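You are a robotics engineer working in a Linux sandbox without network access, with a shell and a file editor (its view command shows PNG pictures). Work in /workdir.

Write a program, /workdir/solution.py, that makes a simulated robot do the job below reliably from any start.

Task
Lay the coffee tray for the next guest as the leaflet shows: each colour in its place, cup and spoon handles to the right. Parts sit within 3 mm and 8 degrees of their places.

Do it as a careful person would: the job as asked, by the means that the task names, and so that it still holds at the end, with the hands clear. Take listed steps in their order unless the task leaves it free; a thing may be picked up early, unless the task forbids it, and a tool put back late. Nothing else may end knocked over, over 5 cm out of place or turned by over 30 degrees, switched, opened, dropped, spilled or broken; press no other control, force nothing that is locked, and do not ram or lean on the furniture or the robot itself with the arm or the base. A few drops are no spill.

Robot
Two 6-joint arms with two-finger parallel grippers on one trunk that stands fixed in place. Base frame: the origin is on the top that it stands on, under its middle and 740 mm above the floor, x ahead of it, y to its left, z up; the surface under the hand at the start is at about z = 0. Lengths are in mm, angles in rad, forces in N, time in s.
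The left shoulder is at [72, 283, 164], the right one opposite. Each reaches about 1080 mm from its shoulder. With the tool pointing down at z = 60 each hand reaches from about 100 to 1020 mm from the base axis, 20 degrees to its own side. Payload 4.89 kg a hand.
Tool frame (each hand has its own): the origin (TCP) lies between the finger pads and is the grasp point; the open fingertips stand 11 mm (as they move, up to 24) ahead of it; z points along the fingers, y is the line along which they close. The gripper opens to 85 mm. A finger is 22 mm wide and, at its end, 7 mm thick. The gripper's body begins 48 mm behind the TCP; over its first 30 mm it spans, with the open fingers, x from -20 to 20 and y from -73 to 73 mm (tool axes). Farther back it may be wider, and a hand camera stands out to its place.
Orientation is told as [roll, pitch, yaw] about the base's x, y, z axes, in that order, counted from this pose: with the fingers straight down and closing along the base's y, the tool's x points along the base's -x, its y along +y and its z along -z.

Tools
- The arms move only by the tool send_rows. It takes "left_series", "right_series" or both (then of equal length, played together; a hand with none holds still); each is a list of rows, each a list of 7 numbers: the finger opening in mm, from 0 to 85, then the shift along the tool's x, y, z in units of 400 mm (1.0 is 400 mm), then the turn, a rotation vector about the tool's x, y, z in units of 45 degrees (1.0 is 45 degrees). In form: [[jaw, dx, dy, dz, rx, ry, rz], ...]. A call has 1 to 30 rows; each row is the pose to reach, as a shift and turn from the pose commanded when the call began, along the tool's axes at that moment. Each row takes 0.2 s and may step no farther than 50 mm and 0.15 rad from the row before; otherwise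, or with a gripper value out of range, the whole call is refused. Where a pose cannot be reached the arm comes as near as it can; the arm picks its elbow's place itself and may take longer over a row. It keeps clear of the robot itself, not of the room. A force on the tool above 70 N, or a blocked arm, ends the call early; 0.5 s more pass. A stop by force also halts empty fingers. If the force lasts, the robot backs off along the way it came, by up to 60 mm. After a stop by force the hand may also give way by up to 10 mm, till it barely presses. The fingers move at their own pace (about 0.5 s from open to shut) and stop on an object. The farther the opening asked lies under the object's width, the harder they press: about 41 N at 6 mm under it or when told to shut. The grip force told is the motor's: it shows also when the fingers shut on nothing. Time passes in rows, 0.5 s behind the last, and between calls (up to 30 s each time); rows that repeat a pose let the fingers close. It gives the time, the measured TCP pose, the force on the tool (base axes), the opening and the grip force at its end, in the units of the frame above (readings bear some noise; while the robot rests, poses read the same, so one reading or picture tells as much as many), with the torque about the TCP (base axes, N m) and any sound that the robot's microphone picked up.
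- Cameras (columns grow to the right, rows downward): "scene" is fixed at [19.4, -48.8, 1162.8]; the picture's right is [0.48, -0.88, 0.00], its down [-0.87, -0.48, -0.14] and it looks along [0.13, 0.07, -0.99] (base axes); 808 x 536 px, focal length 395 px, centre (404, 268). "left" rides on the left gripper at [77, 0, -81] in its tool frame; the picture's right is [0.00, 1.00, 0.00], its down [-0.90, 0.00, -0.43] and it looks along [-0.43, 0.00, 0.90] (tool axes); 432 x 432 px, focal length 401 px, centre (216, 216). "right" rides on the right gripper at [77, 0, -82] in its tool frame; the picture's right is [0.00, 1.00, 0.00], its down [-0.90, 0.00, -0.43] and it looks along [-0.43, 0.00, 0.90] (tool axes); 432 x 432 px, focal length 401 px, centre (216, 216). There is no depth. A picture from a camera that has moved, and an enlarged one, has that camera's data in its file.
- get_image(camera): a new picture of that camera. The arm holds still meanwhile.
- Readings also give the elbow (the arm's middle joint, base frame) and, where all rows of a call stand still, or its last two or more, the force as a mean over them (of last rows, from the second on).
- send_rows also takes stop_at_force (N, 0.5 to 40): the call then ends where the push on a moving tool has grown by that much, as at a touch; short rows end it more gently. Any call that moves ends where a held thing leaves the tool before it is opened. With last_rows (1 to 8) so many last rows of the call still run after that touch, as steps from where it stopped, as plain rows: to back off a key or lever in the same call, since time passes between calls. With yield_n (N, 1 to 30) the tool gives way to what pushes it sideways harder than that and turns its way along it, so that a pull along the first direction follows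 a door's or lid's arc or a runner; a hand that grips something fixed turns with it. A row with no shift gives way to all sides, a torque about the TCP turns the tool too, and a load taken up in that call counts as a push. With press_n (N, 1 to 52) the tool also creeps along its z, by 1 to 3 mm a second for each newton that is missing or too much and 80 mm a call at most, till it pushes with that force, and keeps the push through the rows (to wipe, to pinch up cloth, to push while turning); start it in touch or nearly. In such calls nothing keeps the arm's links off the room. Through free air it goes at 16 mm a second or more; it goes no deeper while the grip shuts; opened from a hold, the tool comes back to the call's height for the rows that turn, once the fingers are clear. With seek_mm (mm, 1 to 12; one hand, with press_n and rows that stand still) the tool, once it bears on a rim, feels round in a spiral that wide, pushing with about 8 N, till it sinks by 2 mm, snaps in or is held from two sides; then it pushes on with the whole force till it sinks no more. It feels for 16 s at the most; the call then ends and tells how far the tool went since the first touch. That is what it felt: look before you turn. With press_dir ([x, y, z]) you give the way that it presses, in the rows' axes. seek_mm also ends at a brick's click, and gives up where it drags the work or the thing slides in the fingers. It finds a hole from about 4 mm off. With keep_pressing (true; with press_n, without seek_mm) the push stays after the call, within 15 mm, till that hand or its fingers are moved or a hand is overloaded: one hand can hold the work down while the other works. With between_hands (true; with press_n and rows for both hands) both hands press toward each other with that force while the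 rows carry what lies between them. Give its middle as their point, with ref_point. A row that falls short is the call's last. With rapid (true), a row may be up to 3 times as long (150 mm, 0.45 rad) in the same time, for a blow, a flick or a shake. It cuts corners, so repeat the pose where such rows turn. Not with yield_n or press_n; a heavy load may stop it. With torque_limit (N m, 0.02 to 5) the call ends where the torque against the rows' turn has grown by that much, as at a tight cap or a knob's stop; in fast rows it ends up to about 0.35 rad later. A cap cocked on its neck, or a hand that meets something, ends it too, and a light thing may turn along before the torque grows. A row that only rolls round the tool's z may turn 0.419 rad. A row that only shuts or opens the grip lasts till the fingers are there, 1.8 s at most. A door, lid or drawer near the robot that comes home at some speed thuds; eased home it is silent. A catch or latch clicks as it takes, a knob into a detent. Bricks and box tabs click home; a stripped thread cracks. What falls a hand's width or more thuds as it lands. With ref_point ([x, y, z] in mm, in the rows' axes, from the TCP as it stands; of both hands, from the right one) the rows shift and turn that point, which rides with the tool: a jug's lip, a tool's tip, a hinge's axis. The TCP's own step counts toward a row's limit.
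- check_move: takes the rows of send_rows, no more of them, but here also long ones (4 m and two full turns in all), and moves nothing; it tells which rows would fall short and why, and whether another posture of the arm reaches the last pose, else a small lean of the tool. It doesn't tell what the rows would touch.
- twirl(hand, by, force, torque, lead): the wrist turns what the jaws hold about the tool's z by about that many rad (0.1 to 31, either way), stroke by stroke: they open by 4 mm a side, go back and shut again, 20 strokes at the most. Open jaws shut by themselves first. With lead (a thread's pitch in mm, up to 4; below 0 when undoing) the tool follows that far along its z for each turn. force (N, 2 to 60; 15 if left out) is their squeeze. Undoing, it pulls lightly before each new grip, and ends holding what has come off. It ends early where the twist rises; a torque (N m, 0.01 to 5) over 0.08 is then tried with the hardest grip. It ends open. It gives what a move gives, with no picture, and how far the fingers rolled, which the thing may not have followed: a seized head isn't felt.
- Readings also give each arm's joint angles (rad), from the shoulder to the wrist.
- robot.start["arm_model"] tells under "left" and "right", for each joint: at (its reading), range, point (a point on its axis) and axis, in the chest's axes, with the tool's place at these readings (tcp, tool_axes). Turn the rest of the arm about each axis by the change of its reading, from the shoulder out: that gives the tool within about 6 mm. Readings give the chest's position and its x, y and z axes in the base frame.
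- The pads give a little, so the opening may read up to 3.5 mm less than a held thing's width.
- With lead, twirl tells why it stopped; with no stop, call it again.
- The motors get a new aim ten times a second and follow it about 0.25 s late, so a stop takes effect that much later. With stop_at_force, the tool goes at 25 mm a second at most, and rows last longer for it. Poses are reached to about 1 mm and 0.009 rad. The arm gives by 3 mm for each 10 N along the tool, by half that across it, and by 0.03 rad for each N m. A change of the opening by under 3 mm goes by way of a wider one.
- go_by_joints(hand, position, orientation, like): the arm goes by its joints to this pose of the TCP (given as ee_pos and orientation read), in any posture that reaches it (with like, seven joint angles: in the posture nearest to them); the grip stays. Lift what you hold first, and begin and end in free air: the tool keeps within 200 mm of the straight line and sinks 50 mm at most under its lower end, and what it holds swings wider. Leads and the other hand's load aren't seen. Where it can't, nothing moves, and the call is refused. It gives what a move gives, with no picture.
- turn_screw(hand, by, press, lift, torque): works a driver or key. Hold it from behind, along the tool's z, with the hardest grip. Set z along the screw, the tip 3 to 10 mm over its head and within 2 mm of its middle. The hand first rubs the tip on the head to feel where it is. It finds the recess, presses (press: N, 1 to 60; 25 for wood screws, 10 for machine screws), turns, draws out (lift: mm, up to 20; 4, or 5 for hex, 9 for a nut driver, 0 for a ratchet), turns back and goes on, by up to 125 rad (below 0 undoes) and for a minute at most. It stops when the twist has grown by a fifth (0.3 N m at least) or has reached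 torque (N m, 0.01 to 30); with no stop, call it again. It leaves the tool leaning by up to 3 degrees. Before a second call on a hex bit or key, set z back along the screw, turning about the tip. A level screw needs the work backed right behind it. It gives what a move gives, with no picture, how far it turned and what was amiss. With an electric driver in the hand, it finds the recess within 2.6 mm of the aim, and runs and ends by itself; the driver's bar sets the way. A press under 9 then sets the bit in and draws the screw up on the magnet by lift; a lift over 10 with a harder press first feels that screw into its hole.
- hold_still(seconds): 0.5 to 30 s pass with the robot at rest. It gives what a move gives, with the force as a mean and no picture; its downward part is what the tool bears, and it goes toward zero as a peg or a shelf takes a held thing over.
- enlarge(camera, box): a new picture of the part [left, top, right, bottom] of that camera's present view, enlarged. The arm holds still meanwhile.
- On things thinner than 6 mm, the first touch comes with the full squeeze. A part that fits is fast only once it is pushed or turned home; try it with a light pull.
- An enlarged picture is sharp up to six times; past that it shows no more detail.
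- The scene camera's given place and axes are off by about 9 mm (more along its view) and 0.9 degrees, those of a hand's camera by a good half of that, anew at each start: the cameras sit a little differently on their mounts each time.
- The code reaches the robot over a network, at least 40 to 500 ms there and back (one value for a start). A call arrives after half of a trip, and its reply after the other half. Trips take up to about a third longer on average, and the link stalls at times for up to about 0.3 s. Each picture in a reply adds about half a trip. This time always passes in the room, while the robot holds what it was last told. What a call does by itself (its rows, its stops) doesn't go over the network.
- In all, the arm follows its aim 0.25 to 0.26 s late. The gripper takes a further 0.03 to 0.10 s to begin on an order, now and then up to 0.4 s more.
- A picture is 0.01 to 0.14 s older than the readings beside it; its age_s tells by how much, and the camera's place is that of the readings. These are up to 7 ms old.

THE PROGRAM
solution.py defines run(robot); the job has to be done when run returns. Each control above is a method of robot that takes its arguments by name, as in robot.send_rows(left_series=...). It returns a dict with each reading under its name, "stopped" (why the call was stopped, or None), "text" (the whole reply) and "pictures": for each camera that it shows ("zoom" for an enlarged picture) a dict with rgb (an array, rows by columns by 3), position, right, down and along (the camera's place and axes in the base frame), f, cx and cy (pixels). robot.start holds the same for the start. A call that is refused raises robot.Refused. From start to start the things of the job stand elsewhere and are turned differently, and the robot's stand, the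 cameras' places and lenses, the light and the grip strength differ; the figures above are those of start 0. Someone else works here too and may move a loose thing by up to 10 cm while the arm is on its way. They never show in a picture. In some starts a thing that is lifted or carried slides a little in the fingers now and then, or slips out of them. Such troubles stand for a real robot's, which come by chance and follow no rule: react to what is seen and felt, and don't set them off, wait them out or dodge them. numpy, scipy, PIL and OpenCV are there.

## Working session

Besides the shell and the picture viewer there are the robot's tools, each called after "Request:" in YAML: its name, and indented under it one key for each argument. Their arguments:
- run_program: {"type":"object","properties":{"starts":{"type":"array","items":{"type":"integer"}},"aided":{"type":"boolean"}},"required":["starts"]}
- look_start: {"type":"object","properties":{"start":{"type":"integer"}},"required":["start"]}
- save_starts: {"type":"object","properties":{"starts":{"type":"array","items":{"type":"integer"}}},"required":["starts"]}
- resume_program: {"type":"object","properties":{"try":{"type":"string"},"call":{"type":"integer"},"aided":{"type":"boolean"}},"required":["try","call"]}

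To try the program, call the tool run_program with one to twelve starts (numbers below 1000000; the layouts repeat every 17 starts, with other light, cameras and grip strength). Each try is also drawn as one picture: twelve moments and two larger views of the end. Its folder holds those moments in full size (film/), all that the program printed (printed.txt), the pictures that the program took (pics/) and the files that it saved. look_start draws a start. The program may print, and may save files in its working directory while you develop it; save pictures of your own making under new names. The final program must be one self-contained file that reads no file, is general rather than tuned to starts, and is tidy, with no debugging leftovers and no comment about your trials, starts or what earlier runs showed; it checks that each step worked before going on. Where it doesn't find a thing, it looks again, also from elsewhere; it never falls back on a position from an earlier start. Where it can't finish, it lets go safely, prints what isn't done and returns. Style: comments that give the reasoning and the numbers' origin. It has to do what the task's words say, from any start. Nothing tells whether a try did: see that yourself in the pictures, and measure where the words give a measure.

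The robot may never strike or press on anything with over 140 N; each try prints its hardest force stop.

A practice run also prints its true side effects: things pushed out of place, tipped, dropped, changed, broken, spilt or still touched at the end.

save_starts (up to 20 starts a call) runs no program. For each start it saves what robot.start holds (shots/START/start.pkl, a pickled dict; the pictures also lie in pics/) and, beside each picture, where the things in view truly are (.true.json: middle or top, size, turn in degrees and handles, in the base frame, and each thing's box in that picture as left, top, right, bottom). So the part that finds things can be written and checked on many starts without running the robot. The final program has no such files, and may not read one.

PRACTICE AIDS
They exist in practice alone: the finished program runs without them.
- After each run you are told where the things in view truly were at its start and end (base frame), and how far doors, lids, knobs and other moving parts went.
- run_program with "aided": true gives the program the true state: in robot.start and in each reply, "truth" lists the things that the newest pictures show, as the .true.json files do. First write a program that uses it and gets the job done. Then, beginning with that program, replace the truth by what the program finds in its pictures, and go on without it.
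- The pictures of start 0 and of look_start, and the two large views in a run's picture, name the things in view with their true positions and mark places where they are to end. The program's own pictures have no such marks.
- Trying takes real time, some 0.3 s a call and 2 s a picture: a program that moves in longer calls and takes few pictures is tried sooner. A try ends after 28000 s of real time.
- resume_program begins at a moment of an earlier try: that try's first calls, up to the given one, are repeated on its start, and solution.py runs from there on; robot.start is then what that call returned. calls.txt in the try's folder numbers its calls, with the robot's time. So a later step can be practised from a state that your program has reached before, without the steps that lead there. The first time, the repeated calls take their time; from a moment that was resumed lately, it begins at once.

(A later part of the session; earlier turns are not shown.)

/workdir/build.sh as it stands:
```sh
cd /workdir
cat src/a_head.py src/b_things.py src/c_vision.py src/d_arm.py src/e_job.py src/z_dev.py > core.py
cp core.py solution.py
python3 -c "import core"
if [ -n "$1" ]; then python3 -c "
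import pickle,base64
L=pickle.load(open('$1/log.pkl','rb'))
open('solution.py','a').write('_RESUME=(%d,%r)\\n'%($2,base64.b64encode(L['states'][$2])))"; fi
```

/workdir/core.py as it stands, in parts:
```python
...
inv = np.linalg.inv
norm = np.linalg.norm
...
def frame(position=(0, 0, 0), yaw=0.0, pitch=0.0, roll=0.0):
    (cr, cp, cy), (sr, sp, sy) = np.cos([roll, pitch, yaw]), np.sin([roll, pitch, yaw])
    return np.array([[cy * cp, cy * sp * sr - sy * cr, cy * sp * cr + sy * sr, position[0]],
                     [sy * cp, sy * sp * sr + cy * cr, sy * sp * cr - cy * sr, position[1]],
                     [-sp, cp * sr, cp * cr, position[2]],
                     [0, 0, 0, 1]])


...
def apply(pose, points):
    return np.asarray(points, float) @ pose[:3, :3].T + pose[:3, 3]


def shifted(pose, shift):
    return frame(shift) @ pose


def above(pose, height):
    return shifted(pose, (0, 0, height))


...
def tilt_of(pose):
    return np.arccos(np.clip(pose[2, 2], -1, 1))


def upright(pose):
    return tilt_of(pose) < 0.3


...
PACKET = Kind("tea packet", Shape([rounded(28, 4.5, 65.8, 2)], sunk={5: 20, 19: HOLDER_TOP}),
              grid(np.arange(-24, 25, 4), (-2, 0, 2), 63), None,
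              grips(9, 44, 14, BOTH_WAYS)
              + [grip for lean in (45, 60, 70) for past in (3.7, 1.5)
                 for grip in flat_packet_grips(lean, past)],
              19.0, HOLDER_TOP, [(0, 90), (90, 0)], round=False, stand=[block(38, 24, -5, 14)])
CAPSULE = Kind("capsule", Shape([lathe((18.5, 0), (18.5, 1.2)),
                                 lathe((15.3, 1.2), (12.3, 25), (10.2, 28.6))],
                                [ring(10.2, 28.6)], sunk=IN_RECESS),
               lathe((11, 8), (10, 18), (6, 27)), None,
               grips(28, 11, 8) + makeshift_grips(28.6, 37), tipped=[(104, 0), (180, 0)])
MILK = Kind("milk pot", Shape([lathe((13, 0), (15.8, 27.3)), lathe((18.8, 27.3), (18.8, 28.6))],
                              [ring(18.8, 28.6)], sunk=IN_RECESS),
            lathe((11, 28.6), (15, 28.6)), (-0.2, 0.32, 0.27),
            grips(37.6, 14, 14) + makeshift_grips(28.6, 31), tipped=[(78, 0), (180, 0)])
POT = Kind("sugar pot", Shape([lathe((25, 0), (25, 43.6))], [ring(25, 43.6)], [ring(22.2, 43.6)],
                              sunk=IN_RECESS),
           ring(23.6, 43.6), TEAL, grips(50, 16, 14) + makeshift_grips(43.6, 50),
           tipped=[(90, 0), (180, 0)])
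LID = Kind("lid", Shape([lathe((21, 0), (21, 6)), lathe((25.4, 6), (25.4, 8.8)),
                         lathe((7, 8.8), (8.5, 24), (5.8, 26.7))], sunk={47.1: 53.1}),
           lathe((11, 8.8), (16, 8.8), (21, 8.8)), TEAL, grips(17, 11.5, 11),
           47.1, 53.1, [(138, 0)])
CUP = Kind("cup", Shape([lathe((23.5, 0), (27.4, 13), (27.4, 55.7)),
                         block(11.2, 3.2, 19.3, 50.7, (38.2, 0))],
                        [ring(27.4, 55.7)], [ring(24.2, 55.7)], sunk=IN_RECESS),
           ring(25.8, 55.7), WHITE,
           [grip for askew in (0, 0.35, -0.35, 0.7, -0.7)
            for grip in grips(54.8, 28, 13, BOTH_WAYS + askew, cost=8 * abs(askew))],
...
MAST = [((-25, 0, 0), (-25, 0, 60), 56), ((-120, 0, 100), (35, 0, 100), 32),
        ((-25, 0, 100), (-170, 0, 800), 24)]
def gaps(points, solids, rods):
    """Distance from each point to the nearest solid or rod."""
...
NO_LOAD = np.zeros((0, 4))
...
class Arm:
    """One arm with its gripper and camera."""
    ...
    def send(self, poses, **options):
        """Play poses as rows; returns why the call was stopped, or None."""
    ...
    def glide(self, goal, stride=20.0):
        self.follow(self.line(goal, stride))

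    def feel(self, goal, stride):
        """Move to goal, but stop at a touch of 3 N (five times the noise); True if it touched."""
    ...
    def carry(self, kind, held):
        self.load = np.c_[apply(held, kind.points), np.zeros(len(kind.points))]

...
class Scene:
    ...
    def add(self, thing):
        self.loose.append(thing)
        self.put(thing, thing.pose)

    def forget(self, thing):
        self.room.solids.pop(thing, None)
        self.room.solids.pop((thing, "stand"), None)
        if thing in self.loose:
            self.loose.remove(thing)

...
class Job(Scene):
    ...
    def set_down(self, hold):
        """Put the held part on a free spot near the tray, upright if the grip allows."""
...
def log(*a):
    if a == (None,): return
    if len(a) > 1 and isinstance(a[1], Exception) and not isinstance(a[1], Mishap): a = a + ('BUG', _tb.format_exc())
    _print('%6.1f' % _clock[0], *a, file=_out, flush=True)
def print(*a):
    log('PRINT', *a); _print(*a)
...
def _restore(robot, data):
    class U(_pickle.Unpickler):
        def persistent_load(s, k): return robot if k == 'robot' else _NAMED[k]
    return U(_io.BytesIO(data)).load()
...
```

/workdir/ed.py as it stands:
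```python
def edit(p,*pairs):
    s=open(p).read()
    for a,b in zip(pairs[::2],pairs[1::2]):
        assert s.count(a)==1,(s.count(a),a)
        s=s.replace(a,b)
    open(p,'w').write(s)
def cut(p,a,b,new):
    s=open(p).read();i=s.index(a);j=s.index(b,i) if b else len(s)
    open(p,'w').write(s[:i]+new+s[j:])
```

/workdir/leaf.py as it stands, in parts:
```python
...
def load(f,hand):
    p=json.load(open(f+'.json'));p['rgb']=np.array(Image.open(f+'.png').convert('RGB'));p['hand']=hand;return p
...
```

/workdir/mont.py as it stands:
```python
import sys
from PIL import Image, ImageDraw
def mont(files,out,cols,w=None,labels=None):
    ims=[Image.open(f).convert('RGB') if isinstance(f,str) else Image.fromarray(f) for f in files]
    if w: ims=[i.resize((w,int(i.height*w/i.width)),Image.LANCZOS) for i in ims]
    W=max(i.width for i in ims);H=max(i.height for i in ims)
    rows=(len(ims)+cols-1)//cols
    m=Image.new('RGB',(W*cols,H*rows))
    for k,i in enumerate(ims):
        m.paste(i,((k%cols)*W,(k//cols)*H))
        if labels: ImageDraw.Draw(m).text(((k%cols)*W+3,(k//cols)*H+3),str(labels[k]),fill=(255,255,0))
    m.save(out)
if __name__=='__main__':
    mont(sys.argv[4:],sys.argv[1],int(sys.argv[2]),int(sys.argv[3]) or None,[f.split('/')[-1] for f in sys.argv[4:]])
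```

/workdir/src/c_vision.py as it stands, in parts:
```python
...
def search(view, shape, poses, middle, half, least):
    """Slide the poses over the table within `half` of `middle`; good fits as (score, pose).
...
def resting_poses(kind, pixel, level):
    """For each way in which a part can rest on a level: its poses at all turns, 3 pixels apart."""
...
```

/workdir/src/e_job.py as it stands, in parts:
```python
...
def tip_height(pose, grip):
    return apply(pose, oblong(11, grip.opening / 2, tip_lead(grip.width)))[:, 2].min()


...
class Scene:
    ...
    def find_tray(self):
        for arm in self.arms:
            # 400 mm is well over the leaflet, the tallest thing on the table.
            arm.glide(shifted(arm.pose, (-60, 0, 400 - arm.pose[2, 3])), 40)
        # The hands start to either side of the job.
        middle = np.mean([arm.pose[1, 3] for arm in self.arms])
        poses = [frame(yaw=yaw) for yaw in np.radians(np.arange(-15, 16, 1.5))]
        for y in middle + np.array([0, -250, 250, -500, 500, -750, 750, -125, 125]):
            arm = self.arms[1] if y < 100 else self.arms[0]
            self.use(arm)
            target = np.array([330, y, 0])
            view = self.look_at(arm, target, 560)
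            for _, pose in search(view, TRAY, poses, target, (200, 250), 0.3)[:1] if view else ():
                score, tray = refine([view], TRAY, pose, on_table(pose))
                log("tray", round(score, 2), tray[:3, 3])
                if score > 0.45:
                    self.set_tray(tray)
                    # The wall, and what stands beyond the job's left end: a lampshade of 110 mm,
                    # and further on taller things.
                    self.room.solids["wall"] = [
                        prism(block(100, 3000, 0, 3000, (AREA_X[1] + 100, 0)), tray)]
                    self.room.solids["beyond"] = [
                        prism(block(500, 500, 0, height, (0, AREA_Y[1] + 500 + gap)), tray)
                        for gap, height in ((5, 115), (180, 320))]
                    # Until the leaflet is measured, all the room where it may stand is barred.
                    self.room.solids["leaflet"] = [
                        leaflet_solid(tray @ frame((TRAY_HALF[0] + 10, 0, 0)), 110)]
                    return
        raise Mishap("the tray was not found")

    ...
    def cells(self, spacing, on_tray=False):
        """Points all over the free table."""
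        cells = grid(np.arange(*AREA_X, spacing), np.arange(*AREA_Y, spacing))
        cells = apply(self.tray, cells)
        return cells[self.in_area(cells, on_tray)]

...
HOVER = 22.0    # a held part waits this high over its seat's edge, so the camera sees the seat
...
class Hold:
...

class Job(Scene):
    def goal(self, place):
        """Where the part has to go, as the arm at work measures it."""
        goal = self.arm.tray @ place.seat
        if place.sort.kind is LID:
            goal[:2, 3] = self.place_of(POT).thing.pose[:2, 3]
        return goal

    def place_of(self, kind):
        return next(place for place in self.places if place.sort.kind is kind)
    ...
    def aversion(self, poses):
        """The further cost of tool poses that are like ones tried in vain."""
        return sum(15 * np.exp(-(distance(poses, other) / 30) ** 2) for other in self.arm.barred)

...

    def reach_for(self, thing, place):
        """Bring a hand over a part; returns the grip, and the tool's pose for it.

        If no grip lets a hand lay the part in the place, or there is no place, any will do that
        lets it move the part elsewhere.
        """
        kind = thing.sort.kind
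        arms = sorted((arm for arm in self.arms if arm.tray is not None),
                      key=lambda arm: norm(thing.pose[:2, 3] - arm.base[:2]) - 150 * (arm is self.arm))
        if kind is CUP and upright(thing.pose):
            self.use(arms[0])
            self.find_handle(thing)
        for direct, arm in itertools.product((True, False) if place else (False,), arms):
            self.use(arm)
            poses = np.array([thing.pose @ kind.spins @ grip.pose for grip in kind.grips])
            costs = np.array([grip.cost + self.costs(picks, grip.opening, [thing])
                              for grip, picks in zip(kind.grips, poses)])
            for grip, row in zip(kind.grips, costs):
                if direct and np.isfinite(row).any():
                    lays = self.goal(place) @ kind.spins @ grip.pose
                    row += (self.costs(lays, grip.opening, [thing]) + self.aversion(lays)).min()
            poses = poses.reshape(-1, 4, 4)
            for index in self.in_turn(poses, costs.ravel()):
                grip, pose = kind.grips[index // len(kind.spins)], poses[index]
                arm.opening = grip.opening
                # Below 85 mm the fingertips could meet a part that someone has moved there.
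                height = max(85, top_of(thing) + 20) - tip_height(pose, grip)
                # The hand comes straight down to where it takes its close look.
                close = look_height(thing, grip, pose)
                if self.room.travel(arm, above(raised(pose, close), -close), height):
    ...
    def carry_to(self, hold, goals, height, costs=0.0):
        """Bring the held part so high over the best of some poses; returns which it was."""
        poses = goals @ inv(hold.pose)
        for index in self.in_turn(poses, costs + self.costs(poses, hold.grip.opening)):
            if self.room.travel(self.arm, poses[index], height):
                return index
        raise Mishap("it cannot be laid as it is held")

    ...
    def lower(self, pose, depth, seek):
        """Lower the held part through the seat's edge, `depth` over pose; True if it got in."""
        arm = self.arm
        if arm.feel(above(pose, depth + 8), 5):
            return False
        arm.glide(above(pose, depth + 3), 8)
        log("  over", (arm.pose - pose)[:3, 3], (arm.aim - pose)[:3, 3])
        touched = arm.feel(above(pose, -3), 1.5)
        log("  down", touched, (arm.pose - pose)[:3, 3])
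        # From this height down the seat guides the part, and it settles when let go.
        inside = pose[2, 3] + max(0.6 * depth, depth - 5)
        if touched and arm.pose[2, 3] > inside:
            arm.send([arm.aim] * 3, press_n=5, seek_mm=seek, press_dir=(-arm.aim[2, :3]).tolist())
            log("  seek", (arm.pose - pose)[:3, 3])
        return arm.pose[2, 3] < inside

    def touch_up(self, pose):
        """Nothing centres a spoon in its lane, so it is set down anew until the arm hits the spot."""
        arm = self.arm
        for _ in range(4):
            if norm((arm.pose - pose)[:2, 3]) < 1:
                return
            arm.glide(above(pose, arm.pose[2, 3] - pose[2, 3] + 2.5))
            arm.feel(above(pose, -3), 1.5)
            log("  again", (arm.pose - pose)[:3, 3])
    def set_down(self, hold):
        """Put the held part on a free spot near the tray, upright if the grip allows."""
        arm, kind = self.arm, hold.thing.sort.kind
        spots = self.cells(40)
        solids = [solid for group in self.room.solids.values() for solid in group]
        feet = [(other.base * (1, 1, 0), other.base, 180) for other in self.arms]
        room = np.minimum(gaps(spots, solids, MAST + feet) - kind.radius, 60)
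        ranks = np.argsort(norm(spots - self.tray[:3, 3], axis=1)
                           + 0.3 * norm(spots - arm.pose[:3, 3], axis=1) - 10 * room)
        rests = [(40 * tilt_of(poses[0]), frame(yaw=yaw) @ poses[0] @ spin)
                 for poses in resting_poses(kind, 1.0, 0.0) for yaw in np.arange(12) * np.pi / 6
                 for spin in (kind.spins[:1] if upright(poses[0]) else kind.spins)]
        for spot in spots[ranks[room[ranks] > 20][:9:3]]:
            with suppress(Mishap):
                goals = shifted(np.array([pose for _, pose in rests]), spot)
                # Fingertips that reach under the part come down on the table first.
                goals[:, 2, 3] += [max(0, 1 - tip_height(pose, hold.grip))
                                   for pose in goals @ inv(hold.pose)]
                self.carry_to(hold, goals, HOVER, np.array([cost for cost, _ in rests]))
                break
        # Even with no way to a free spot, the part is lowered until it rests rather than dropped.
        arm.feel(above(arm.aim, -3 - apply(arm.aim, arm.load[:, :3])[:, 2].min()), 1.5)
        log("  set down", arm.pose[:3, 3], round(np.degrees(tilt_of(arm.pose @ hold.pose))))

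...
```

```bash
cd /workdir && cat > meas35.py <<'EOF'
import numpy as np
# true end middles as reported for batch 035: kind, x, y, turn
E={
154:"p389,119,-90 p389,46,90 p388,-26,-90 c319,130 c318,78 c318,26 c317,-26 m304,-150 m303,-94 o373,-135 l373,-135 u244,109,-91 u244,14,-90 s254,-117,-90 s221,-117,-90",
155:"p438,165,-91 p437,94,-91 p436,22,-90 c368,178 c368,127 c368,73 c367,23 m352,-101 m352,-46 o419,-87 l419,-87 u294,158,-91 u293,63,-91 s270,-69,-91 s302,-67,-91",
156:"p438,168,-90 p438,96,-90 p439,22,-90 c368,180 c368,127 c369,76 c369,23 m352,-45 m353,-100 u295,158,-90 u294,63,-90 s304,-68,-90 s271,-66,-90",
157:"p438,119,-90 p439,46,-90 p438,-26,-90 c368,130 c368,78 c368,26 c368,-26 m353,-94 m354,-150 o421,-134 l421,-134 u294,14,-90 u294,109,-90 s305,-118,-90 s271,-116,-90",
158:"p439,168,-90 p437,95,-90 p438,24,-90 c369,180 c368,129 c368,75 c369,24 m354,-45 m353,-99 o422,-85 l422,-85 u295,64,-90 u294,159,-90 s304,-66,-90 s270,-67,-90",
159:"c318,179 c319,127 c319,76 c317,23 m304,-45 m303,-100 o371,-86 l371,-85 u244,159,-90 u244,64,-90 s254,-66,-90 s221,-66,-90",
160:"p438,169,-90 p438,97,-90 p438,24,-90 c369,180 c369,128 c368,75 c368,24 m353,-44 m354,-99 o422,-86 l421,-86 u294,64,-90 s304,-66,-90 s271,-67,-90",
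161:"p439,217,-90 c369,74 m354,-50 m354,5 o423,-36 u294,208,-90 u294,113,-90 s270,-17,-90 s305,-17,-90",
162:"p386,-381,-90 p386,-454,-90 p387,-525,-90 c316,-370 c317,-421 c316,-473 m302,-649 l372,-634 u243,-486,-86 u242,-390,-87 s253,-615,-90 s220,-616,-90",
163:"p388,119,-90 c318,130 c317,79 c318,26 c317,-26 m302,-94 o370,-134 u243,15,-90 u244,110,-90 s252,-116,-91 s219,-116,-90",
164:"p439,97,-90 p438,24,-90 c368,180 c369,128 c368,76 c369,24 m354,-99 m354,-44 o423,-84 l424,-83 u294,159,-90 u295,64,-90 s305,-66,-90 s272,-67,-90",
165:"p438,-6,-89 p438,-76,-90 c369,79 c367,-24 c367,-77 m353,-145 m352,-200 o421,-186 l422,-187 u294,-37,-90 u295,58,-87 s303,-167,-90 s271,-167,-90"}
T={154:(306,-10),155:(356,40),156:(356,40),157:(356,-10),158:(356,40),159:(306,40),160:(356,40),161:(356,90),162:(306,-510),163:(306,-10),164:(356,40),165:(356,-60)}
S={'p':[(82,128),(82,56),(82,-16)],'c':[(12,y) for y in (140,88,36,-16)],'m':[(-3,-85),(-3,-140)],'o':[(66,-125)],'l':[(66,-125)],'u':[(-62,118.5),(-62,23.5)],'s':[(-52.2,-107.4),(-85.2,-107.4)]}
for k,txt in E.items():
    A=[];B=[];turn=[];N=[]
    for w in txt.split():
        v=list(map(float,w[1:].split(',')));p=np.array(v[:2])-T[k]
        s=min(S[w[0]],key=lambda s:np.hypot(*(p-s)));A.append(s);B.append(p);N.append(w)
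        if len(v)>2: turn.append(abs((v[2]+90+90)%180-90) if w[0]=='p' else abs(v[2]+90))
    A=np.array(A,float);B=np.array(B)
    a=(A-A.mean(0))@[1,1j];b=(B-B.mean(0))@[1,1j];r=np.sum(b*a.conj());r/=abs(r)
    res=abs(b-a*r);raw=np.hypot(*(B-A).T)
    t=(B.mean(0)@[1,1j])-(A.mean(0)@[1,1j])*r
    print(k,len(A),'tray moved %.1f mm %.1f deg | worst vs tray as it is %.1f (%s) | vs tray as it stood %.1f | turn %.0f'%(abs(t),np.degrees(np.angle(r)),res.max(),N[res.argmax()],raw.max(),max(turn)))
EOF
python3 meas35.py; for r in runs/035_start*; do echo -n "$r $(ls $r/pics/*.png | grep -vc zoom) "; done
```

```text
154 15 tray moved 0.4 mm -0.0 deg | worst vs tray as it is 1.4 (c317,-26) | vs tray as it stood 1.4 | turn 1
155 15 tray moved 1.7 mm -0.5 deg | worst vs tray as it is 1.6 (c368,73) | vs tray as it stood 3.6 | turn 1
156 13 tray moved 0.4 mm -0.1 deg | worst vs tray as it is 1.7 (p439,22,-90) | vs tray as it stood 2.2 | turn 0
157 15 tray moved 0.4 mm -0.0 deg | worst vs tray as it is 1.5 (s305,-118,-90) | vs tray as it stood 1.4 | turn 0
158 15 tray moved 0.3 mm -0.2 deg | worst vs tray as it is 1.7 (p437,95,-90) | vs tray as it stood 1.4 | turn 0
159 12 tray moved 0.2 mm -0.3 deg | worst vs tray as it is 1.4 (c317,23) | vs tray as it stood 1.4 | turn 0
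160 14 tray moved 0.3 mm -0.1 deg | worst vs tray as it is 1.4 (l421,-86) | vs tray as it stood 1.4 | turn 0
161 9 tray moved 0.7 mm -0.0 deg | worst vs tray as it is 1.5 (s270,-17,-90) | vs tray as it stood 1.4 | turn 0
162 12 tray moved 1.6 mm 0.1 deg | worst vs tray as it is 1.6 (s253,-615,-90) | vs tray as it stood 2.5 | turn 4
163 11 tray moved 1.3 mm -0.4 deg | worst vs tray as it is 1.0 (c318,26) | vs tray as it stood 2.3 | turn 1
164 14 tray moved 1.0 mm 0.2 deg | worst vs tray as it is 1.4 (l424,-83) | vs tray as it stood 2.8 | turn 0
165 13 tray moved 0.5 mm -0.3 deg | worst vs tray as it is 1.3 (l422,-187) | vs tray as it stood 2.0 | turn 3
runs/035_start154 93 runs/035_start155 79 runs/035_start156 77 runs/035_start157 78 runs/035_start158 81 runs/035_start159 80 runs/035_start160 81 runs/035_start161 82 runs/035_start162 113 runs/035_start163 76 runs/035_start164 79 runs/035_start165 78 
```

```bash
cd /workdir && cat > allp.py <<'EOF'
import sys,glob,os
from mont import mont
run,out,a,b=sys.argv[1],sys.argv[2],int(sys.argv[3]),int(sys.argv[4])
fs=sorted(glob.glob(run+'/pics/*.png'),key=lambda f:int(os.path.basename(f).split('_')[0]))
fs=[f for f in fs if 'zoom' not in f and a<=int(os.path.basename(f).split('_')[0])<=b]
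mont(fs,out,11,140,[os.path.basename(f)[:5] for f in fs]); print(len(fs))
EOF
python3 allp.py runs/035_start154 v/a154.png 85 480; python3 allp.py runs/035_start162 v/a162.png 70 600
```

```text
65
88
```

View /workdir/v/a154.png

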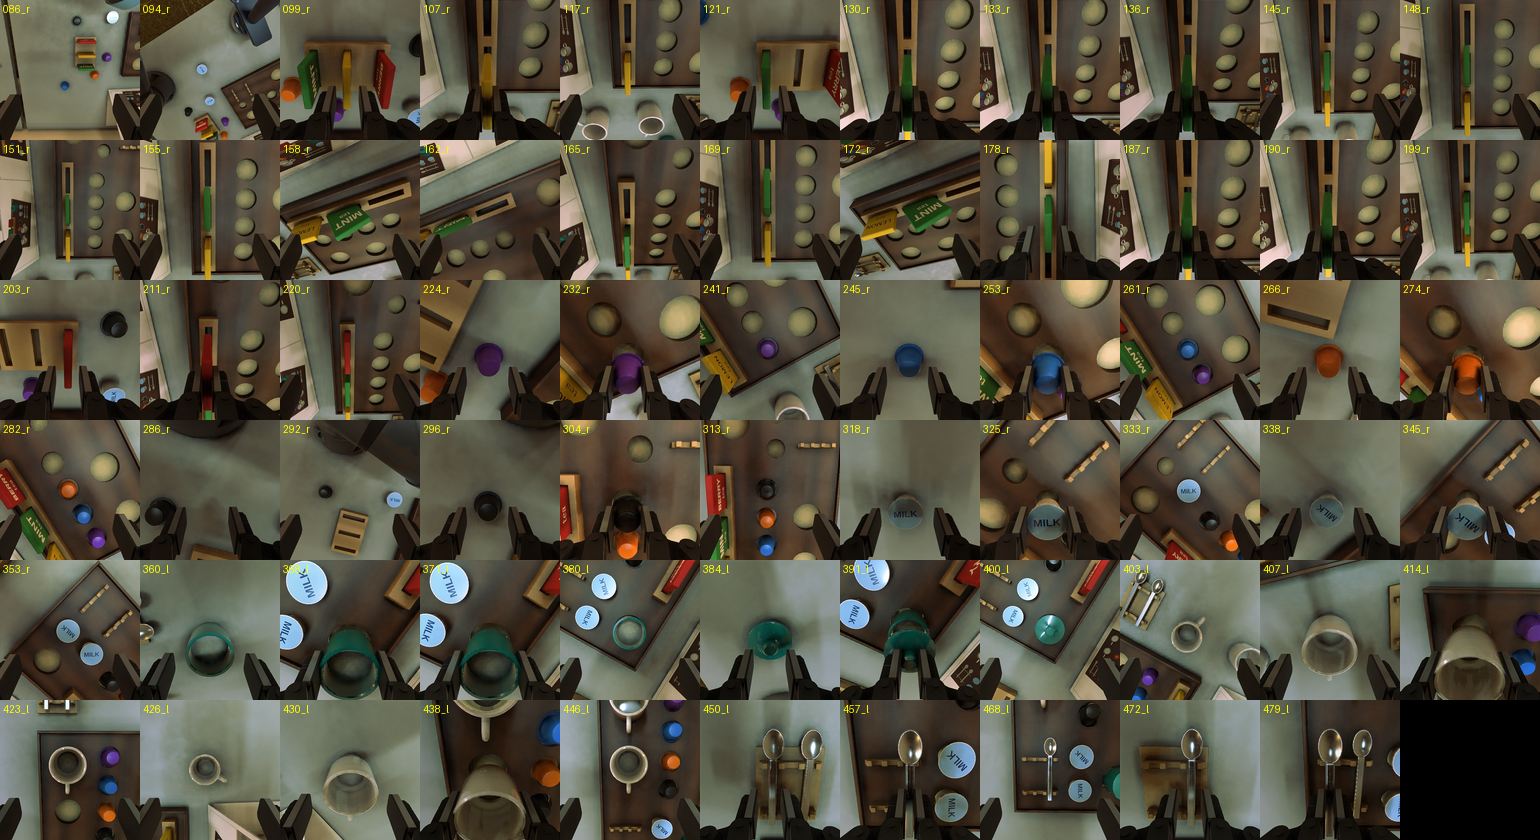

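View /workdir/v/a162.png

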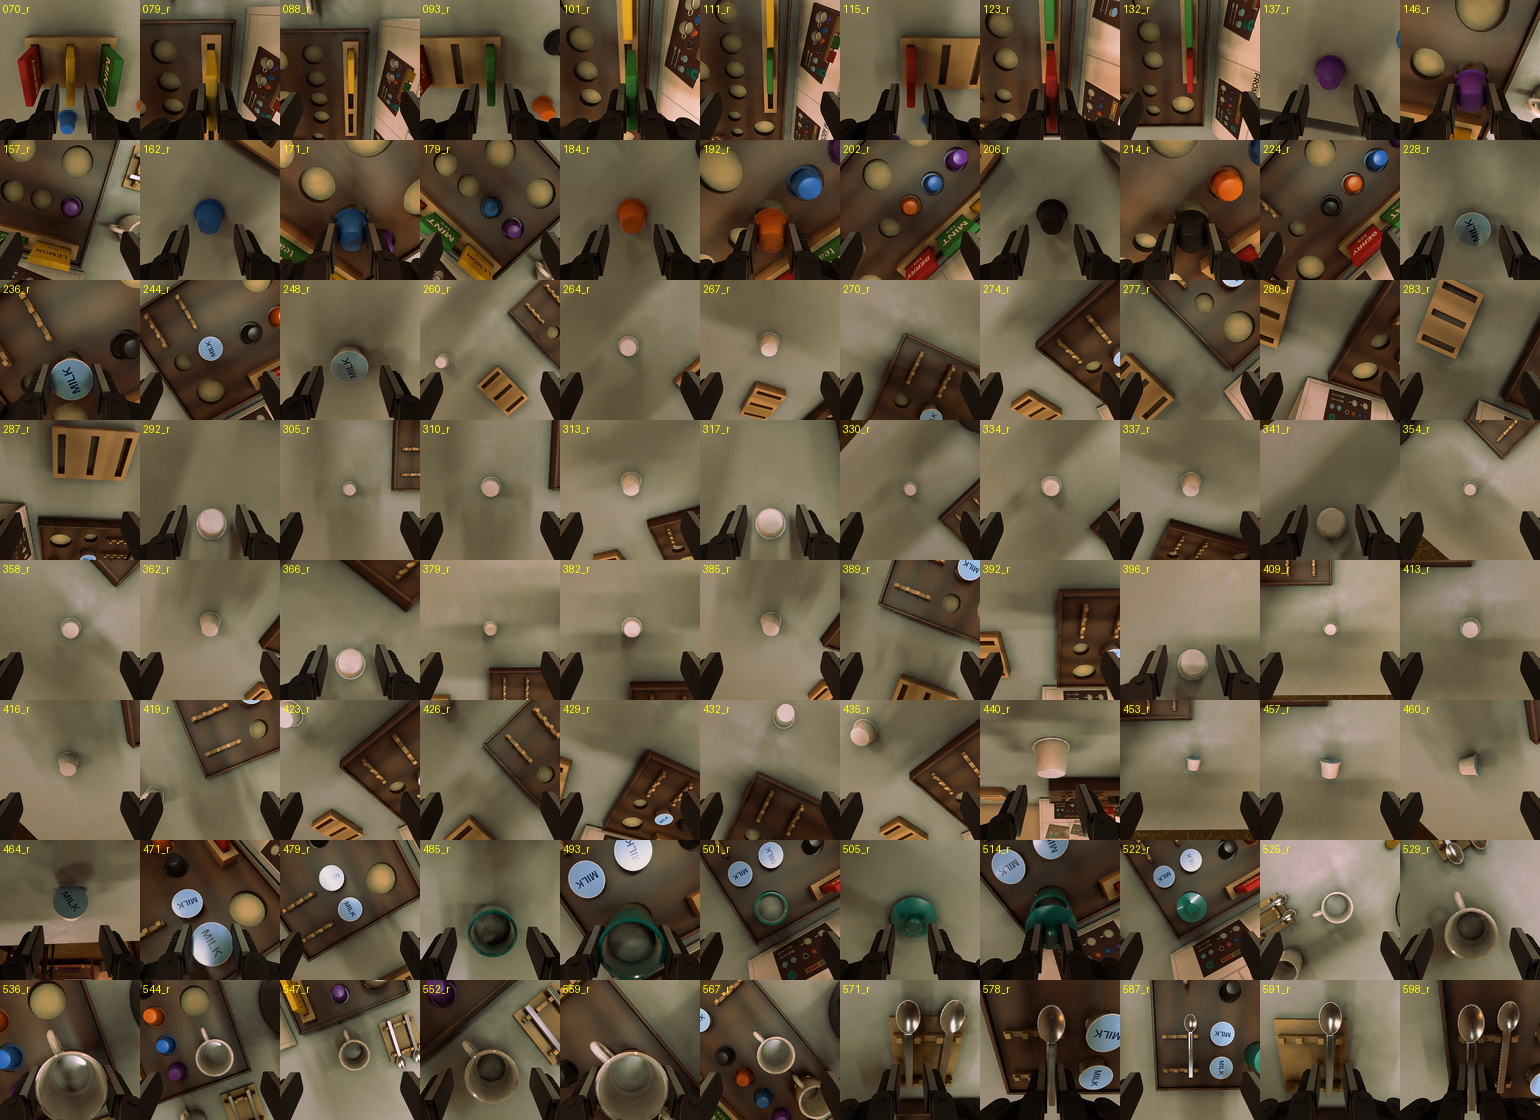

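```bash
cd /workdir && rm -rf src_v4 && cp -r src src_v4 && cp final.py final_035.py && cat t65.py | head -50; cat sm.py; ls runs | tail -30 | tr '\n' ' '; cat t64.py | head -60
```

```text
import re,glob,numpy as np,collections
np.set_printoptions(precision=1,suppress=True)
ev=[]
for d in sorted(glob.glob('runs/02[5-7]_*')+glob.glob('runs/034_*')):
    cur=None;e=None
    for l in open(d+'/dev.txt'):
        v=lambda k=0:np.array(re.findall(r'\[(.*?)\]',l)[k].replace(',',' ').split(),float)
        m=re.search(r'== ([a-z ]+?)( \d)?$',l.strip())
        if m: cur=m.group(1);e=None
        if ' over [' in l: over=v()
        if ' down ' in l and 'set down' not in l: e=dict(d=d[9:],k=cur,over=over,down=v(),seek=None,moved=0);ev.append(e)
        if ' seek [' in l and e: e['seek']=v()
        if 'TRAY MOVED' in l and e: e['moved']=np.hypot(*v())
        if ' laid ' in l and e: e['laid']=v();e=None
by=collections.defaultdict(list)
for e in ev: by[e['k']].append(e)
for k,es in by.items():
    s=[e for e in es if e['seek'] is not None];o=[e for e in es if e['seek'] is None]
    print(k,len(es),'seeks',len(s),'off ok %.2f'%np.mean([np.hypot(*e['down'][:2]) for e in o]),'off at miss %.2f'%np.mean([np.hypot(*e['down'][:2]) for e in s] or [0]),'moved>1.5:',sum(e['moved']>1.5 for e in s),'/ without seek',sum(e['moved']>1.5 for e in o))
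s=[e for e in ev if e['seek'] is not None]
off=np.array([np.hypot(*e['down'][:2]) for e in ev]);miss=np.array([e['seek'] is not None for e in ev])
for a,b in((0,.4),(.4,.7),(.7,1),(1,1.3),(1.3,9)):
    m=(off>=a)&(off<b);print(a,b,m.sum(),'%.2f'%miss[m].mean())
for e in s:
    if e['moved']>1.2: print(e['d'],e['k'],e['over'],e['down'],e['seek'],'%.1f'%e['moved'])
import sys,re
# notable lines of a run, at most N
N=int(sys.argv[1])
num=lambda s:[float(x) for x in s.split()]
for d in sys.argv[2:]:
    L=[re.sub(r' +',' ',l.rstrip()).replace('array','').replace('TRUE-est','T') for l in open(d+'/dev.txt')]
    out=[];place='';chk=0
    first=next((l.split()[0] for l in L if ' == ' in l),'')
    for i,l in enumerate(L):
        if ' == ' in l: place=l.split('== ')[1];continue
        keep=bool(re.search(r'MISHAP!|Traceback|Error|STOPPED|refind|SOUND| lead | examined |set down| gone |plan \w+ False|PRINT not done: \[\(',l)) and 'left the tool' not in l or 'MISHAP! stopped' in l
        if 'it sank and bears' in l: continue
        if 'MISHAP ' in l and not any('MISHAP! '+l.split('MISHAP ')[1] in x for x in L[:i]): keep=True
        if 'SAYS' in l and not re.search(r"SAYS \['the |it sank and bears",l): keep=True
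        if place and re.search(' seen | zoom ',l): keep=True
        if ' check ' in l: chk+=1
        m=re.search(r'held \d+ (\S+) \[([^\]]*)\] \[([^\]]*)\]',l)
        if m and (float(m[1])<.5 or max(map(abs,num(m[2])))>2.6 or max(map(abs,num(m[3])))>3): keep=True
        m=re.search(r'close \d+ (\S+) (\S+) \[[^\]]*\] \[([^\]]*)\]',l)
        if m and (float(m[1])<.55 or float(m[2])<.3 or max(map(abs,num(m[3])))>4): keep=True
        m=re.search(r'laid \D+\d? \d+ (\S+) (\S+) \[([^\]]*)\] (\S+)',l)
        if m and place!='review' and (float(m[1])<.55 or float(m[2])<.33 or sum(x*x for x in num(m[3]))>1.8**2 or abs(float(m[4]))>3): keep=True
        m=re.search(r' tray (\S+) \[([^\]]*)\]',l)
        if m and place and float(m[1])<.55: keep=True
        m=re.search(r' seek \[([^\]]*)\]',l)
        if m and num(m[1])[2]>3: keep=True
        m=re.search(r'TRAY MOVED \[([^\]]*)\]',l)
        if m and max(map(abs,num(m[1])))>1: keep=True
        if keep: out.append(('%s|'%(place[:3]+place[-1:])+l)[:135].replace('; the commanded pose is now the measured one',''))
    print('#####',d,'setup',first,'end',next(l.split()[0] for l in L[::-1] if re.match(r' ?\d',l)),'seeks',sum(' seek ' in l for l in L),'refused',chk)
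    print('\n'.join(out[:N]))
    if len(out)>N: print('...',len(out)-N,'more')
028_start133 029_start133 030_start133 031_start133 032_start133 033_start133 034_start142 034_start143 034_start144 034_start145 034_start146 034_start147 034_start148 034_start149 034_start150 034_start151 034_start152 034_start153 035_start154 035_start155 035_start156 035_start157 035_start158 035_start159 035_start160 035_start161 035_start162 035_start163 035_start164 035_start165 from dv import *
import builtins,re,core;P=builtins.print
core.log=lambda *a:None
K={'tea packet':PACKET,'capsule':CAPSULE,'milk pot':MILK,'sugar pot':POT,'lid':LID,'cup':CUP,'spoon':SPOON}
jobs=[]
for d in sorted(glob.glob('runs/02[3-7]_*')):
    if not os.path.exists(d+'/log.pkl'): continue
    kind=None
    for l in open(d+'/dev.txt'):
        m=re.search(r'== ([a-z ]+?)( \d)?$',l.strip())
        if m: kind=K.get(m.group(1))
        m=re.search(r'lead \d+ [\d.]+ \[(.*?)\]',l)
        if m: spot=np.array(m.group(1).split(),float)
        m=re.search(r"stray \['([\d.]+) (t\d+) (z-?\d+)",l)
        if m: old=m.groups()
        m=re.search(r'examined (\d+) (\d+) ([\d.]+) \[(.*?)\] \[(.*?)\]',l)
        if m and kind: jobs.append((d,kind,spot,int(m.group(1)),int(m.group(2)),old,m.group(4),m.group(5)))
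P(len(jobs))
r=None
for d,kind,spot,a,b,old,pos,ang in jobs[int(sys.argv[1])::2]:
    if r is None or r.d!=d: r=Run(d)
    t0=time.time();s,p=locate_stray(r.V(a),r.V(b),kind,spot)
    P(d[9:],kind.name,a,'old',*old,'[%s]'%' '.join(pos.split()),'| new %.2f t%.0f z%.0f'%(s,np.degrees(tilt_of(p)),apply(p,kind.points)[:,2].min()),p[:3,3].round(1),'mid',apply(p,kind.middle).round(),'%.0fs'%(time.time()-t0),flush=True)
```

```bash
cd /workdir && python3 - <<'EOF'
from ed import edit
edit('src/e_job.py',
'''        If no grip lets a hand lay the part in the place, or there is no place, any will do that
        lets it move the part elsewhere.
''',
'''        If no grip lets a hand lay the part in the place, or there is no place, it takes the one
        with which it can best put the part down elsewhere, to grip it anew there.
''',
'''            for grip, row in zip(kind.grips, costs):
                if direct and np.isfinite(row).any():
                    lays = self.goal(place) @ kind.spins @ grip.pose
                    row += (self.costs(lays, grip.opening, [thing]) + self.aversion(lays)).min()
''',
'''            for grip, row in zip(kind.grips, costs):
                if np.isfinite(row).any():
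                    row += self.laying_cost(thing, grip, place if direct else None)
''',
'''    def reach_for(self, thing, place):
''',
'''    def free_spots(self, kind, near):
        """Three spots with room for a part, close to the tray and, less so, to a point."""
        spots = self.cells(40)
        solids = [solid for group in self.room.solids.values() for solid in group]
        feet = [(arm.base * (1, 1, 0), arm.base, 180) for arm in self.arms]
        room = np.minimum(gaps(spots, solids, MAST + feet) - kind.radius, 60)
        ranks = np.argsort(norm(spots - self.tray[:3, 3], axis=1)
                           + 0.3 * norm(spots - near, axis=1) - 10 * room)
        return spots[ranks[room[ranks] > 20][:9:3]]

    def laying_cost(self, thing, grip, place):
        """What it costs to lay a part so gripped in the place, or without one, on a free spot."""
        def least(goals, extra=0.0):
            lays = goals @ grip.pose
            return (extra + self.costs(lays, grip.opening, [thing]) + self.aversion(lays)).min()

        kind = thing.sort.kind
        if place:
            return least(self.goal(place) @ kind.spins)
        # A grip that suits no spot is still better than none; 200 is more than any other costs.
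        return min([200] + [least(*rests_on(spot, Hold(thing, grip, inv(grip.pose))))
                            for spot in self.free_spots(kind, thing.pose[:3, 3])[:1]])

    def reach_for(self, thing, place):
''',
'''class Job(Scene):
''',
'''def rests_on(spot, hold):
    """The poses in which a held part can be put down on a spot, and their costs: upright is best."""
    kind = hold.thing.sort.kind
    goals = shifted(np.array([frame(yaw=yaw) @ poses[0] @ spin for poses in resting_poses(kind, 1.0, 0.0)
                              for yaw in np.arange(12) * np.pi / 6
                              for spin in (kind.spins[:1] if upright(poses[0]) else kind.spins)]), spot)
    # Fingertips that reach under the part come down on the table first.
    goals[:, 2, 3] += [max(0, 1 - tip_height(pose, hold.grip)) for pose in goals @ inv(hold.pose)]
    return goals, np.array([40 * tilt_of(goal) for goal in goals])


class Job(Scene):
''',
'''        arm, kind = self.arm, hold.thing.sort.kind
        spots = self.cells(40)
        solids = [solid for group in self.room.solids.values() for solid in group]
        feet = [(other.base * (1, 1, 0), other.base, 180) for other in self.arms]
        room = np.minimum(gaps(spots, solids, MAST + feet) - kind.radius, 60)
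        ranks = np.argsort(norm(spots - self.tray[:3, 3], axis=1)
                           + 0.3 * norm(spots - arm.pose[:3, 3], axis=1) - 10 * room)
        rests = [(40 * tilt_of(poses[0]), frame(yaw=yaw) @ poses[0] @ spin)
                 for poses in resting_poses(kind, 1.0, 0.0) for yaw in np.arange(12) * np.pi / 6
                 for spin in (kind.spins[:1] if upright(poses[0]) else kind.spins)]
        for spot in spots[ranks[room[ranks] > 20][:9:3]]:
            with suppress(Mishap):
                goals = shifted(np.array([pose for _, pose in rests]), spot)
                # Fingertips that reach under the part come down on the table first.
                goals[:, 2, 3] += [max(0, 1 - tip_height(pose, hold.grip))
                                   for pose in goals @ inv(hold.pose)]
                self.carry_to(hold, goals, HOVER, np.array([cost for cost, _ in rests]))
                break
''',
'''        arm = self.arm
        for spot in self.free_spots(hold.thing.sort.kind, arm.pose[:3, 3]):
            with suppress(Mishap):
                goals, costs = rests_on(spot, hold)
                self.carry_to(hold, goals, HOVER, costs)
                break
''',
'''        arm.glide(above(pose, depth + 3), 8)
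        log("  over", (arm.pose - pose)[:3, 3], (arm.aim - pose)[:3, 3])
        touched = arm.feel(above(pose, -3), 1.5)
        log("  down", touched, (arm.pose - pose)[:3, 3])
        # From this height down the seat guides the part, and it settles when let go.
        inside = pose[2, 3] + max(0.6 * depth, depth - 5)
        if touched and arm.pose[2, 3] > inside:
            arm.send([arm.aim] * 3, press_n=5, seek_mm=seek, press_dir=(-arm.aim[2, :3]).tolist())
            log("  seek", (arm.pose - pose)[:3, 3])
        return arm.pose[2, 3] < inside
''',
'''        # From this height down the seat guides the part, and it settles when let go.
        inside = pose[2, 3] + max(0.6 * depth, depth - 5)
        # The arm is off another way each time, so a part that has met the edge may pass it next.
        for _ in range(3):
            arm.glide(above(pose, depth + 3), 8)
            log("  over", (arm.pose - pose)[:3, 3], (arm.aim - pose)[:3, 3])
            arm.feel(above(pose, -3), 1.5)
            log("  down", (arm.pose - pose)[:3, 3])
            if arm.pose[2, 3] < inside:
                return True
        # Feeling round for the seat comes last, as it can drag the loose tray.
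        arm.send([arm.aim] * 3, press_n=5, seek_mm=seek, press_dir=(-arm.aim[2, :3]).tolist())
        log("  seek", (arm.pose - pose)[:3, 3])
        return arm.pose[2, 3] < inside
''')
EOF
sh build.sh; cat dv.py | head -60; grep -n "checkpoint\|==" runs/034_start145/dev.txt | head -40; grep -c . runs/034_start145/dev.txt
```

```text
import pickle,time,glob,sys,os
import numpy as np
from core import *
import core
from mont import mont
np.set_printoptions(precision=2, suppress=True, linewidth=170)
class R: pass
class Run:
    def __init__(s,d):
        s.d=d;s.L=pickle.load(open(d+'/log.pkl','rb'));r=R();r.start=s.L['start'] if 'left' in s.L['start'].get('pictures',{}) and 'arm_model' in s.L['start'] else pickle.load(open('shots/%d/start.pkl'%(int(d.split('start')[-1])%17),'rb'));s.robot=r
        s.arms={n:Arm(r,n) for n in('left','right')};s.views=s.L['views'];s.calls=s.L['calls']
        s.mount={};s.tray={}
        for v in s.views:
            s.mount[v['arm']]=v['mount']
            if v['tray'] is not None: s.tray[v['arm']]=v['tray']
        for n,m in s.mount.items(): s.arms[n].mount=m
    def put(s,name,tool,width=85):
        a=s.arms[name];a.pose=a.aim=tool;a.width=width;a.tray=s.tray.get(name);return a
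    def V(s,i):
        v=s.views[i];w=View(v['picture'],s.put(v['arm'],v['tool'],v['width']));w.index=i;return w
    def idx(s,caller,arm=None): return [i for i,v in enumerate(s.views) if caller in v['caller'] and arm in(None,v['arm'])]
def draw(view,items,scale=1):
    im=cv2.resize(view.rgb.astype(np.uint8),None,fx=scale,fy=scale,interpolation=cv2.INTER_CUBIC)
    for shape,pose,label in items:
        pts,_=outline(shape,pose,view)
        px=(view.project(apply(pose,pts))+.5)*scale
        for q in px: cv2.circle(im,(int(q[0]),int(q[1])),0 if scale<2 else 1,(255,255,0),-1)
        if label and len(px): cv2.putText(im,label,(int(px[:,0].min()),int(px[:,1].min())-3),0,.4,(255,255,0))
    return im
34:  90.9 == tea packet 1
35:  90.9    checkpoint 49
49: 130.0 == tea packet 2
50: 130.0    checkpoint 69
64: 163.4 == tea packet 3
65: 163.4    checkpoint 89
76: 193.5 == capsule 1
77: 193.5    checkpoint 108
91: 233.3 == capsule 2
92: 233.3    checkpoint 129
103: 266.9 == capsule 3
104: 266.9    checkpoint 148
119: 305.2 == capsule 4
120: 305.2    checkpoint 168
134: 340.5 == milk pot 1
135: 340.5    checkpoint 188
146: 369.4 == milk pot 2
147: 369.4    checkpoint 207
159: 401.4 == sugar pot
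160: 401.4    checkpoint 226
174: 463.5 == lid
175: 463.5    checkpoint 248
186: 500.3 == cup 1
187: 500.3    checkpoint 268
199: 536.6 == cup 2
200: 536.6    checkpoint 290
212: 574.7 == spoon 1
213: 574.7    checkpoint 312
228: 614.7 == spoon 2
229: 614.7    checkpoint 334
244: 656.2 == review
245: 656.2    checkpoint 356
275
```

```bash
cd /workdir && cat > t66.py <<'EOF'
import sys,pickle,time,builtins,importlib.util,os
import numpy as np
src=sys.argv[1]
code=''.join(open('%s/%s.py'%(src,n)).read() for n in('a_head','b_things','c_vision','d_arm','e_job','z_dev'))
import types
core=types.ModuleType('core');sys.modules['core']=core;exec(compile(code,'core_'+src,'exec'),core.__dict__)
globals().update({k:v for k,v in core.__dict__.items() if not k.startswith('__') and k not in('print','run')})
core.log=lambda *a:None
def send(s,poses,**o): s.pose=s.aim=poses[-1]
Arm.send=send;Arm.reaches=lambda s,p,d:True
Job.find_handle=lambda s,t:None
rng=np.random.default_rng(int(sys.argv[2]))
import re,glob
res=[]
for d in sys.argv[3:]:
    L=pickle.load(open(d+'/log.pkl','rb'));txt=open(d+'/dev.txt').read()
    for name,kind in(('capsule 4',CAPSULE),('milk pot 2',MILK),('sugar pot',POT),('lid',LID),('cup 2',CUP),('tea packet 3',PACKET)):
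        n=int(re.search(r'== %s\n.*checkpoint (\d+)'%name,txt)[1])
        for gi in range(1,1+len(kind.tipped)):
            job=core._restore(None,L['states'][n])
            place=next(p for p in job.places if p.name==name)
            thing=next((t for t in job.loose if t.sort is place.sort),None)
            if thing is None: continue
            job.forget(thing)
            cells=job.cells(20);sol=[s for g in job.room.solids.values() for s in g]
            ok=cells[(gaps(cells,sol,MAST+[(a.base*(1,1,0),a.base,150) for a in job.arms])>60)&(norm(cells-job.tray[:3,3],axis=1)<380)]
            spot=ok[rng.integers(len(ok))];thing.pose=shifted(frame(yaw=rng.uniform(0,6.28))@resting_poses(kind,1.,0.)[gi][0],spot);job.add(thing)
            hist=[round(np.degrees(tilt_of(thing.pose)))];t0=time.process_time();out='MANY'
            for k in range(8):
                try: grip,pose=job.reach_for(thing,place)
                except Mishap as m: out='cramped';break
                arm=job.arm;arm.pose=arm.aim=pose;hold=Hold(thing,grip,inv(pose)@thing.pose);arm.carry(kind,hold.pose);job.forget(thing);arm.width=grip.width
                arm.pose=arm.aim=above(pose,kind.depth+HOVER)
                try: job.carry_to(hold,job.goal(place)@kind.spins,kind.depth+HOVER);out='ok';break
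                except Mishap: pass
                arm.barred.append(pose);job.set_down(hold)
                p=arm.pose@hold.pose;p=above(p,-apply(p,kind.points)[:,2].min());thing.pose=p;job.add(thing);arm.load=NO_LOAD
                arm.pose=arm.aim=above(arm.aim,120);hist.append(round(np.degrees(tilt_of(p))))
            res.append((len(hist)-1,out));print(d[-3:],name,spot[:2].round(),hist,out,'%.0fs'%(time.process_time()-t0),flush=True)
print(src,'regrips',sum(r[0] for r in res),'failed',sum(r[1]!='ok' for r in res),'of',len(res))
EOF
nproc; (OMP_NUM_THREADS=1 timeout 560 python3 t66.py src_v4 1 runs/034_start145 runs/034_start146 > o1.txt 2>&1 &) ; OMP_NUM_THREADS=1 timeout 560 python3 t66.py src 1 runs/034_start145 runs/034_start146 > o2.txt 2>&1; sleep 3; paste -d'|' <(cut -c1-80 o1.txt) <(sed 's/^[^]]*\]//' o2.txt); tail -1 o2.txt
```

```text
2
145 capsule 4 [ 146. -750.] [104] ok 12s| [104] ok 12s
145 capsule 4 [ 166. -790.] [180, 104] ok 14s| [180, 104, 104, 104, 104] ok 24s
145 milk pot 2 [ 447. -210.] [78] ok 3s| [78] ok 3s
145 milk pot 2 [ 487. -210.] [180, 180, 180, 180, 180, 180, 180, 180, 180] MANY | [180, 180, 180, 180, 180, 180, 180, 180, 180] MANY 17s
145 sugar pot [  67. -650.] [90, 0] ok 11s| [90, 0] ok 11s
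145 sugar pot [ 447. -230.] [180, 90, 90] ok 6s| [180, 90] ok 6s
145 lid [   5. -668.] [138] cramped 0s| [138] cramped 0s
145 cup 2 [ -15. -688.] [48] ok 9s| [48] ok 10s
145 cup 2 [ 445. -208.] [90] ok 8s| [90] ok 8s
145 cup 2 [ 105. -708.] [90, 0] ok 11s| [90, 0] ok 11s
145 tea packet 3 [  27. -750.] [90, 0] ok 1s| [90, 0] ok 2s
145 tea packet 3 [ 147. -810.] [90] ok 1s| [90] ok 1s
146 capsule 4 [126. 210.] [104, 104] ok 9s| [104, 104] ok 10s
146 capsule 4 [  26. -150.] [180, 104, 104] ok 14s| [180, 104] ok 15s
146 milk pot 2 [-14. 130.] [78] ok 3s| [78] ok 3s
146 milk pot 2 [ 46. 170.] [180, 180, 180, 78] ok 7s| [180, 78] ok 6s
146 sugar pot [126. 190.] [90] ok 2s| [90] ok 2s
146 sugar pot [ 546. -270.] [180, 90] ok 3s| [180, 90] ok 4s
146 lid [506. 310.] [138] cramped 1s| [138] cramped 1s
146 cup 2 [  66. -130.] [48] ok 11s| [48] ok 12s
146 cup 2 [ 86. 210.] [90] ok 12s| [90] ok 13s
146 cup 2 [106. 130.] [90, 48] ok 16s| [90, 0] ok 12s
146 tea packet 3 [ 86. 130.] [90, 0] ok 2s| [90, 0] ok 2s
146 tea packet 3 [126. -10.] [90] ok 10s| [90] ok 10s
src_v4 regrips 23 failed 3 of 24|src regrips 22 failed 3 of 24
src regrips 22 failed 3 of 24
```

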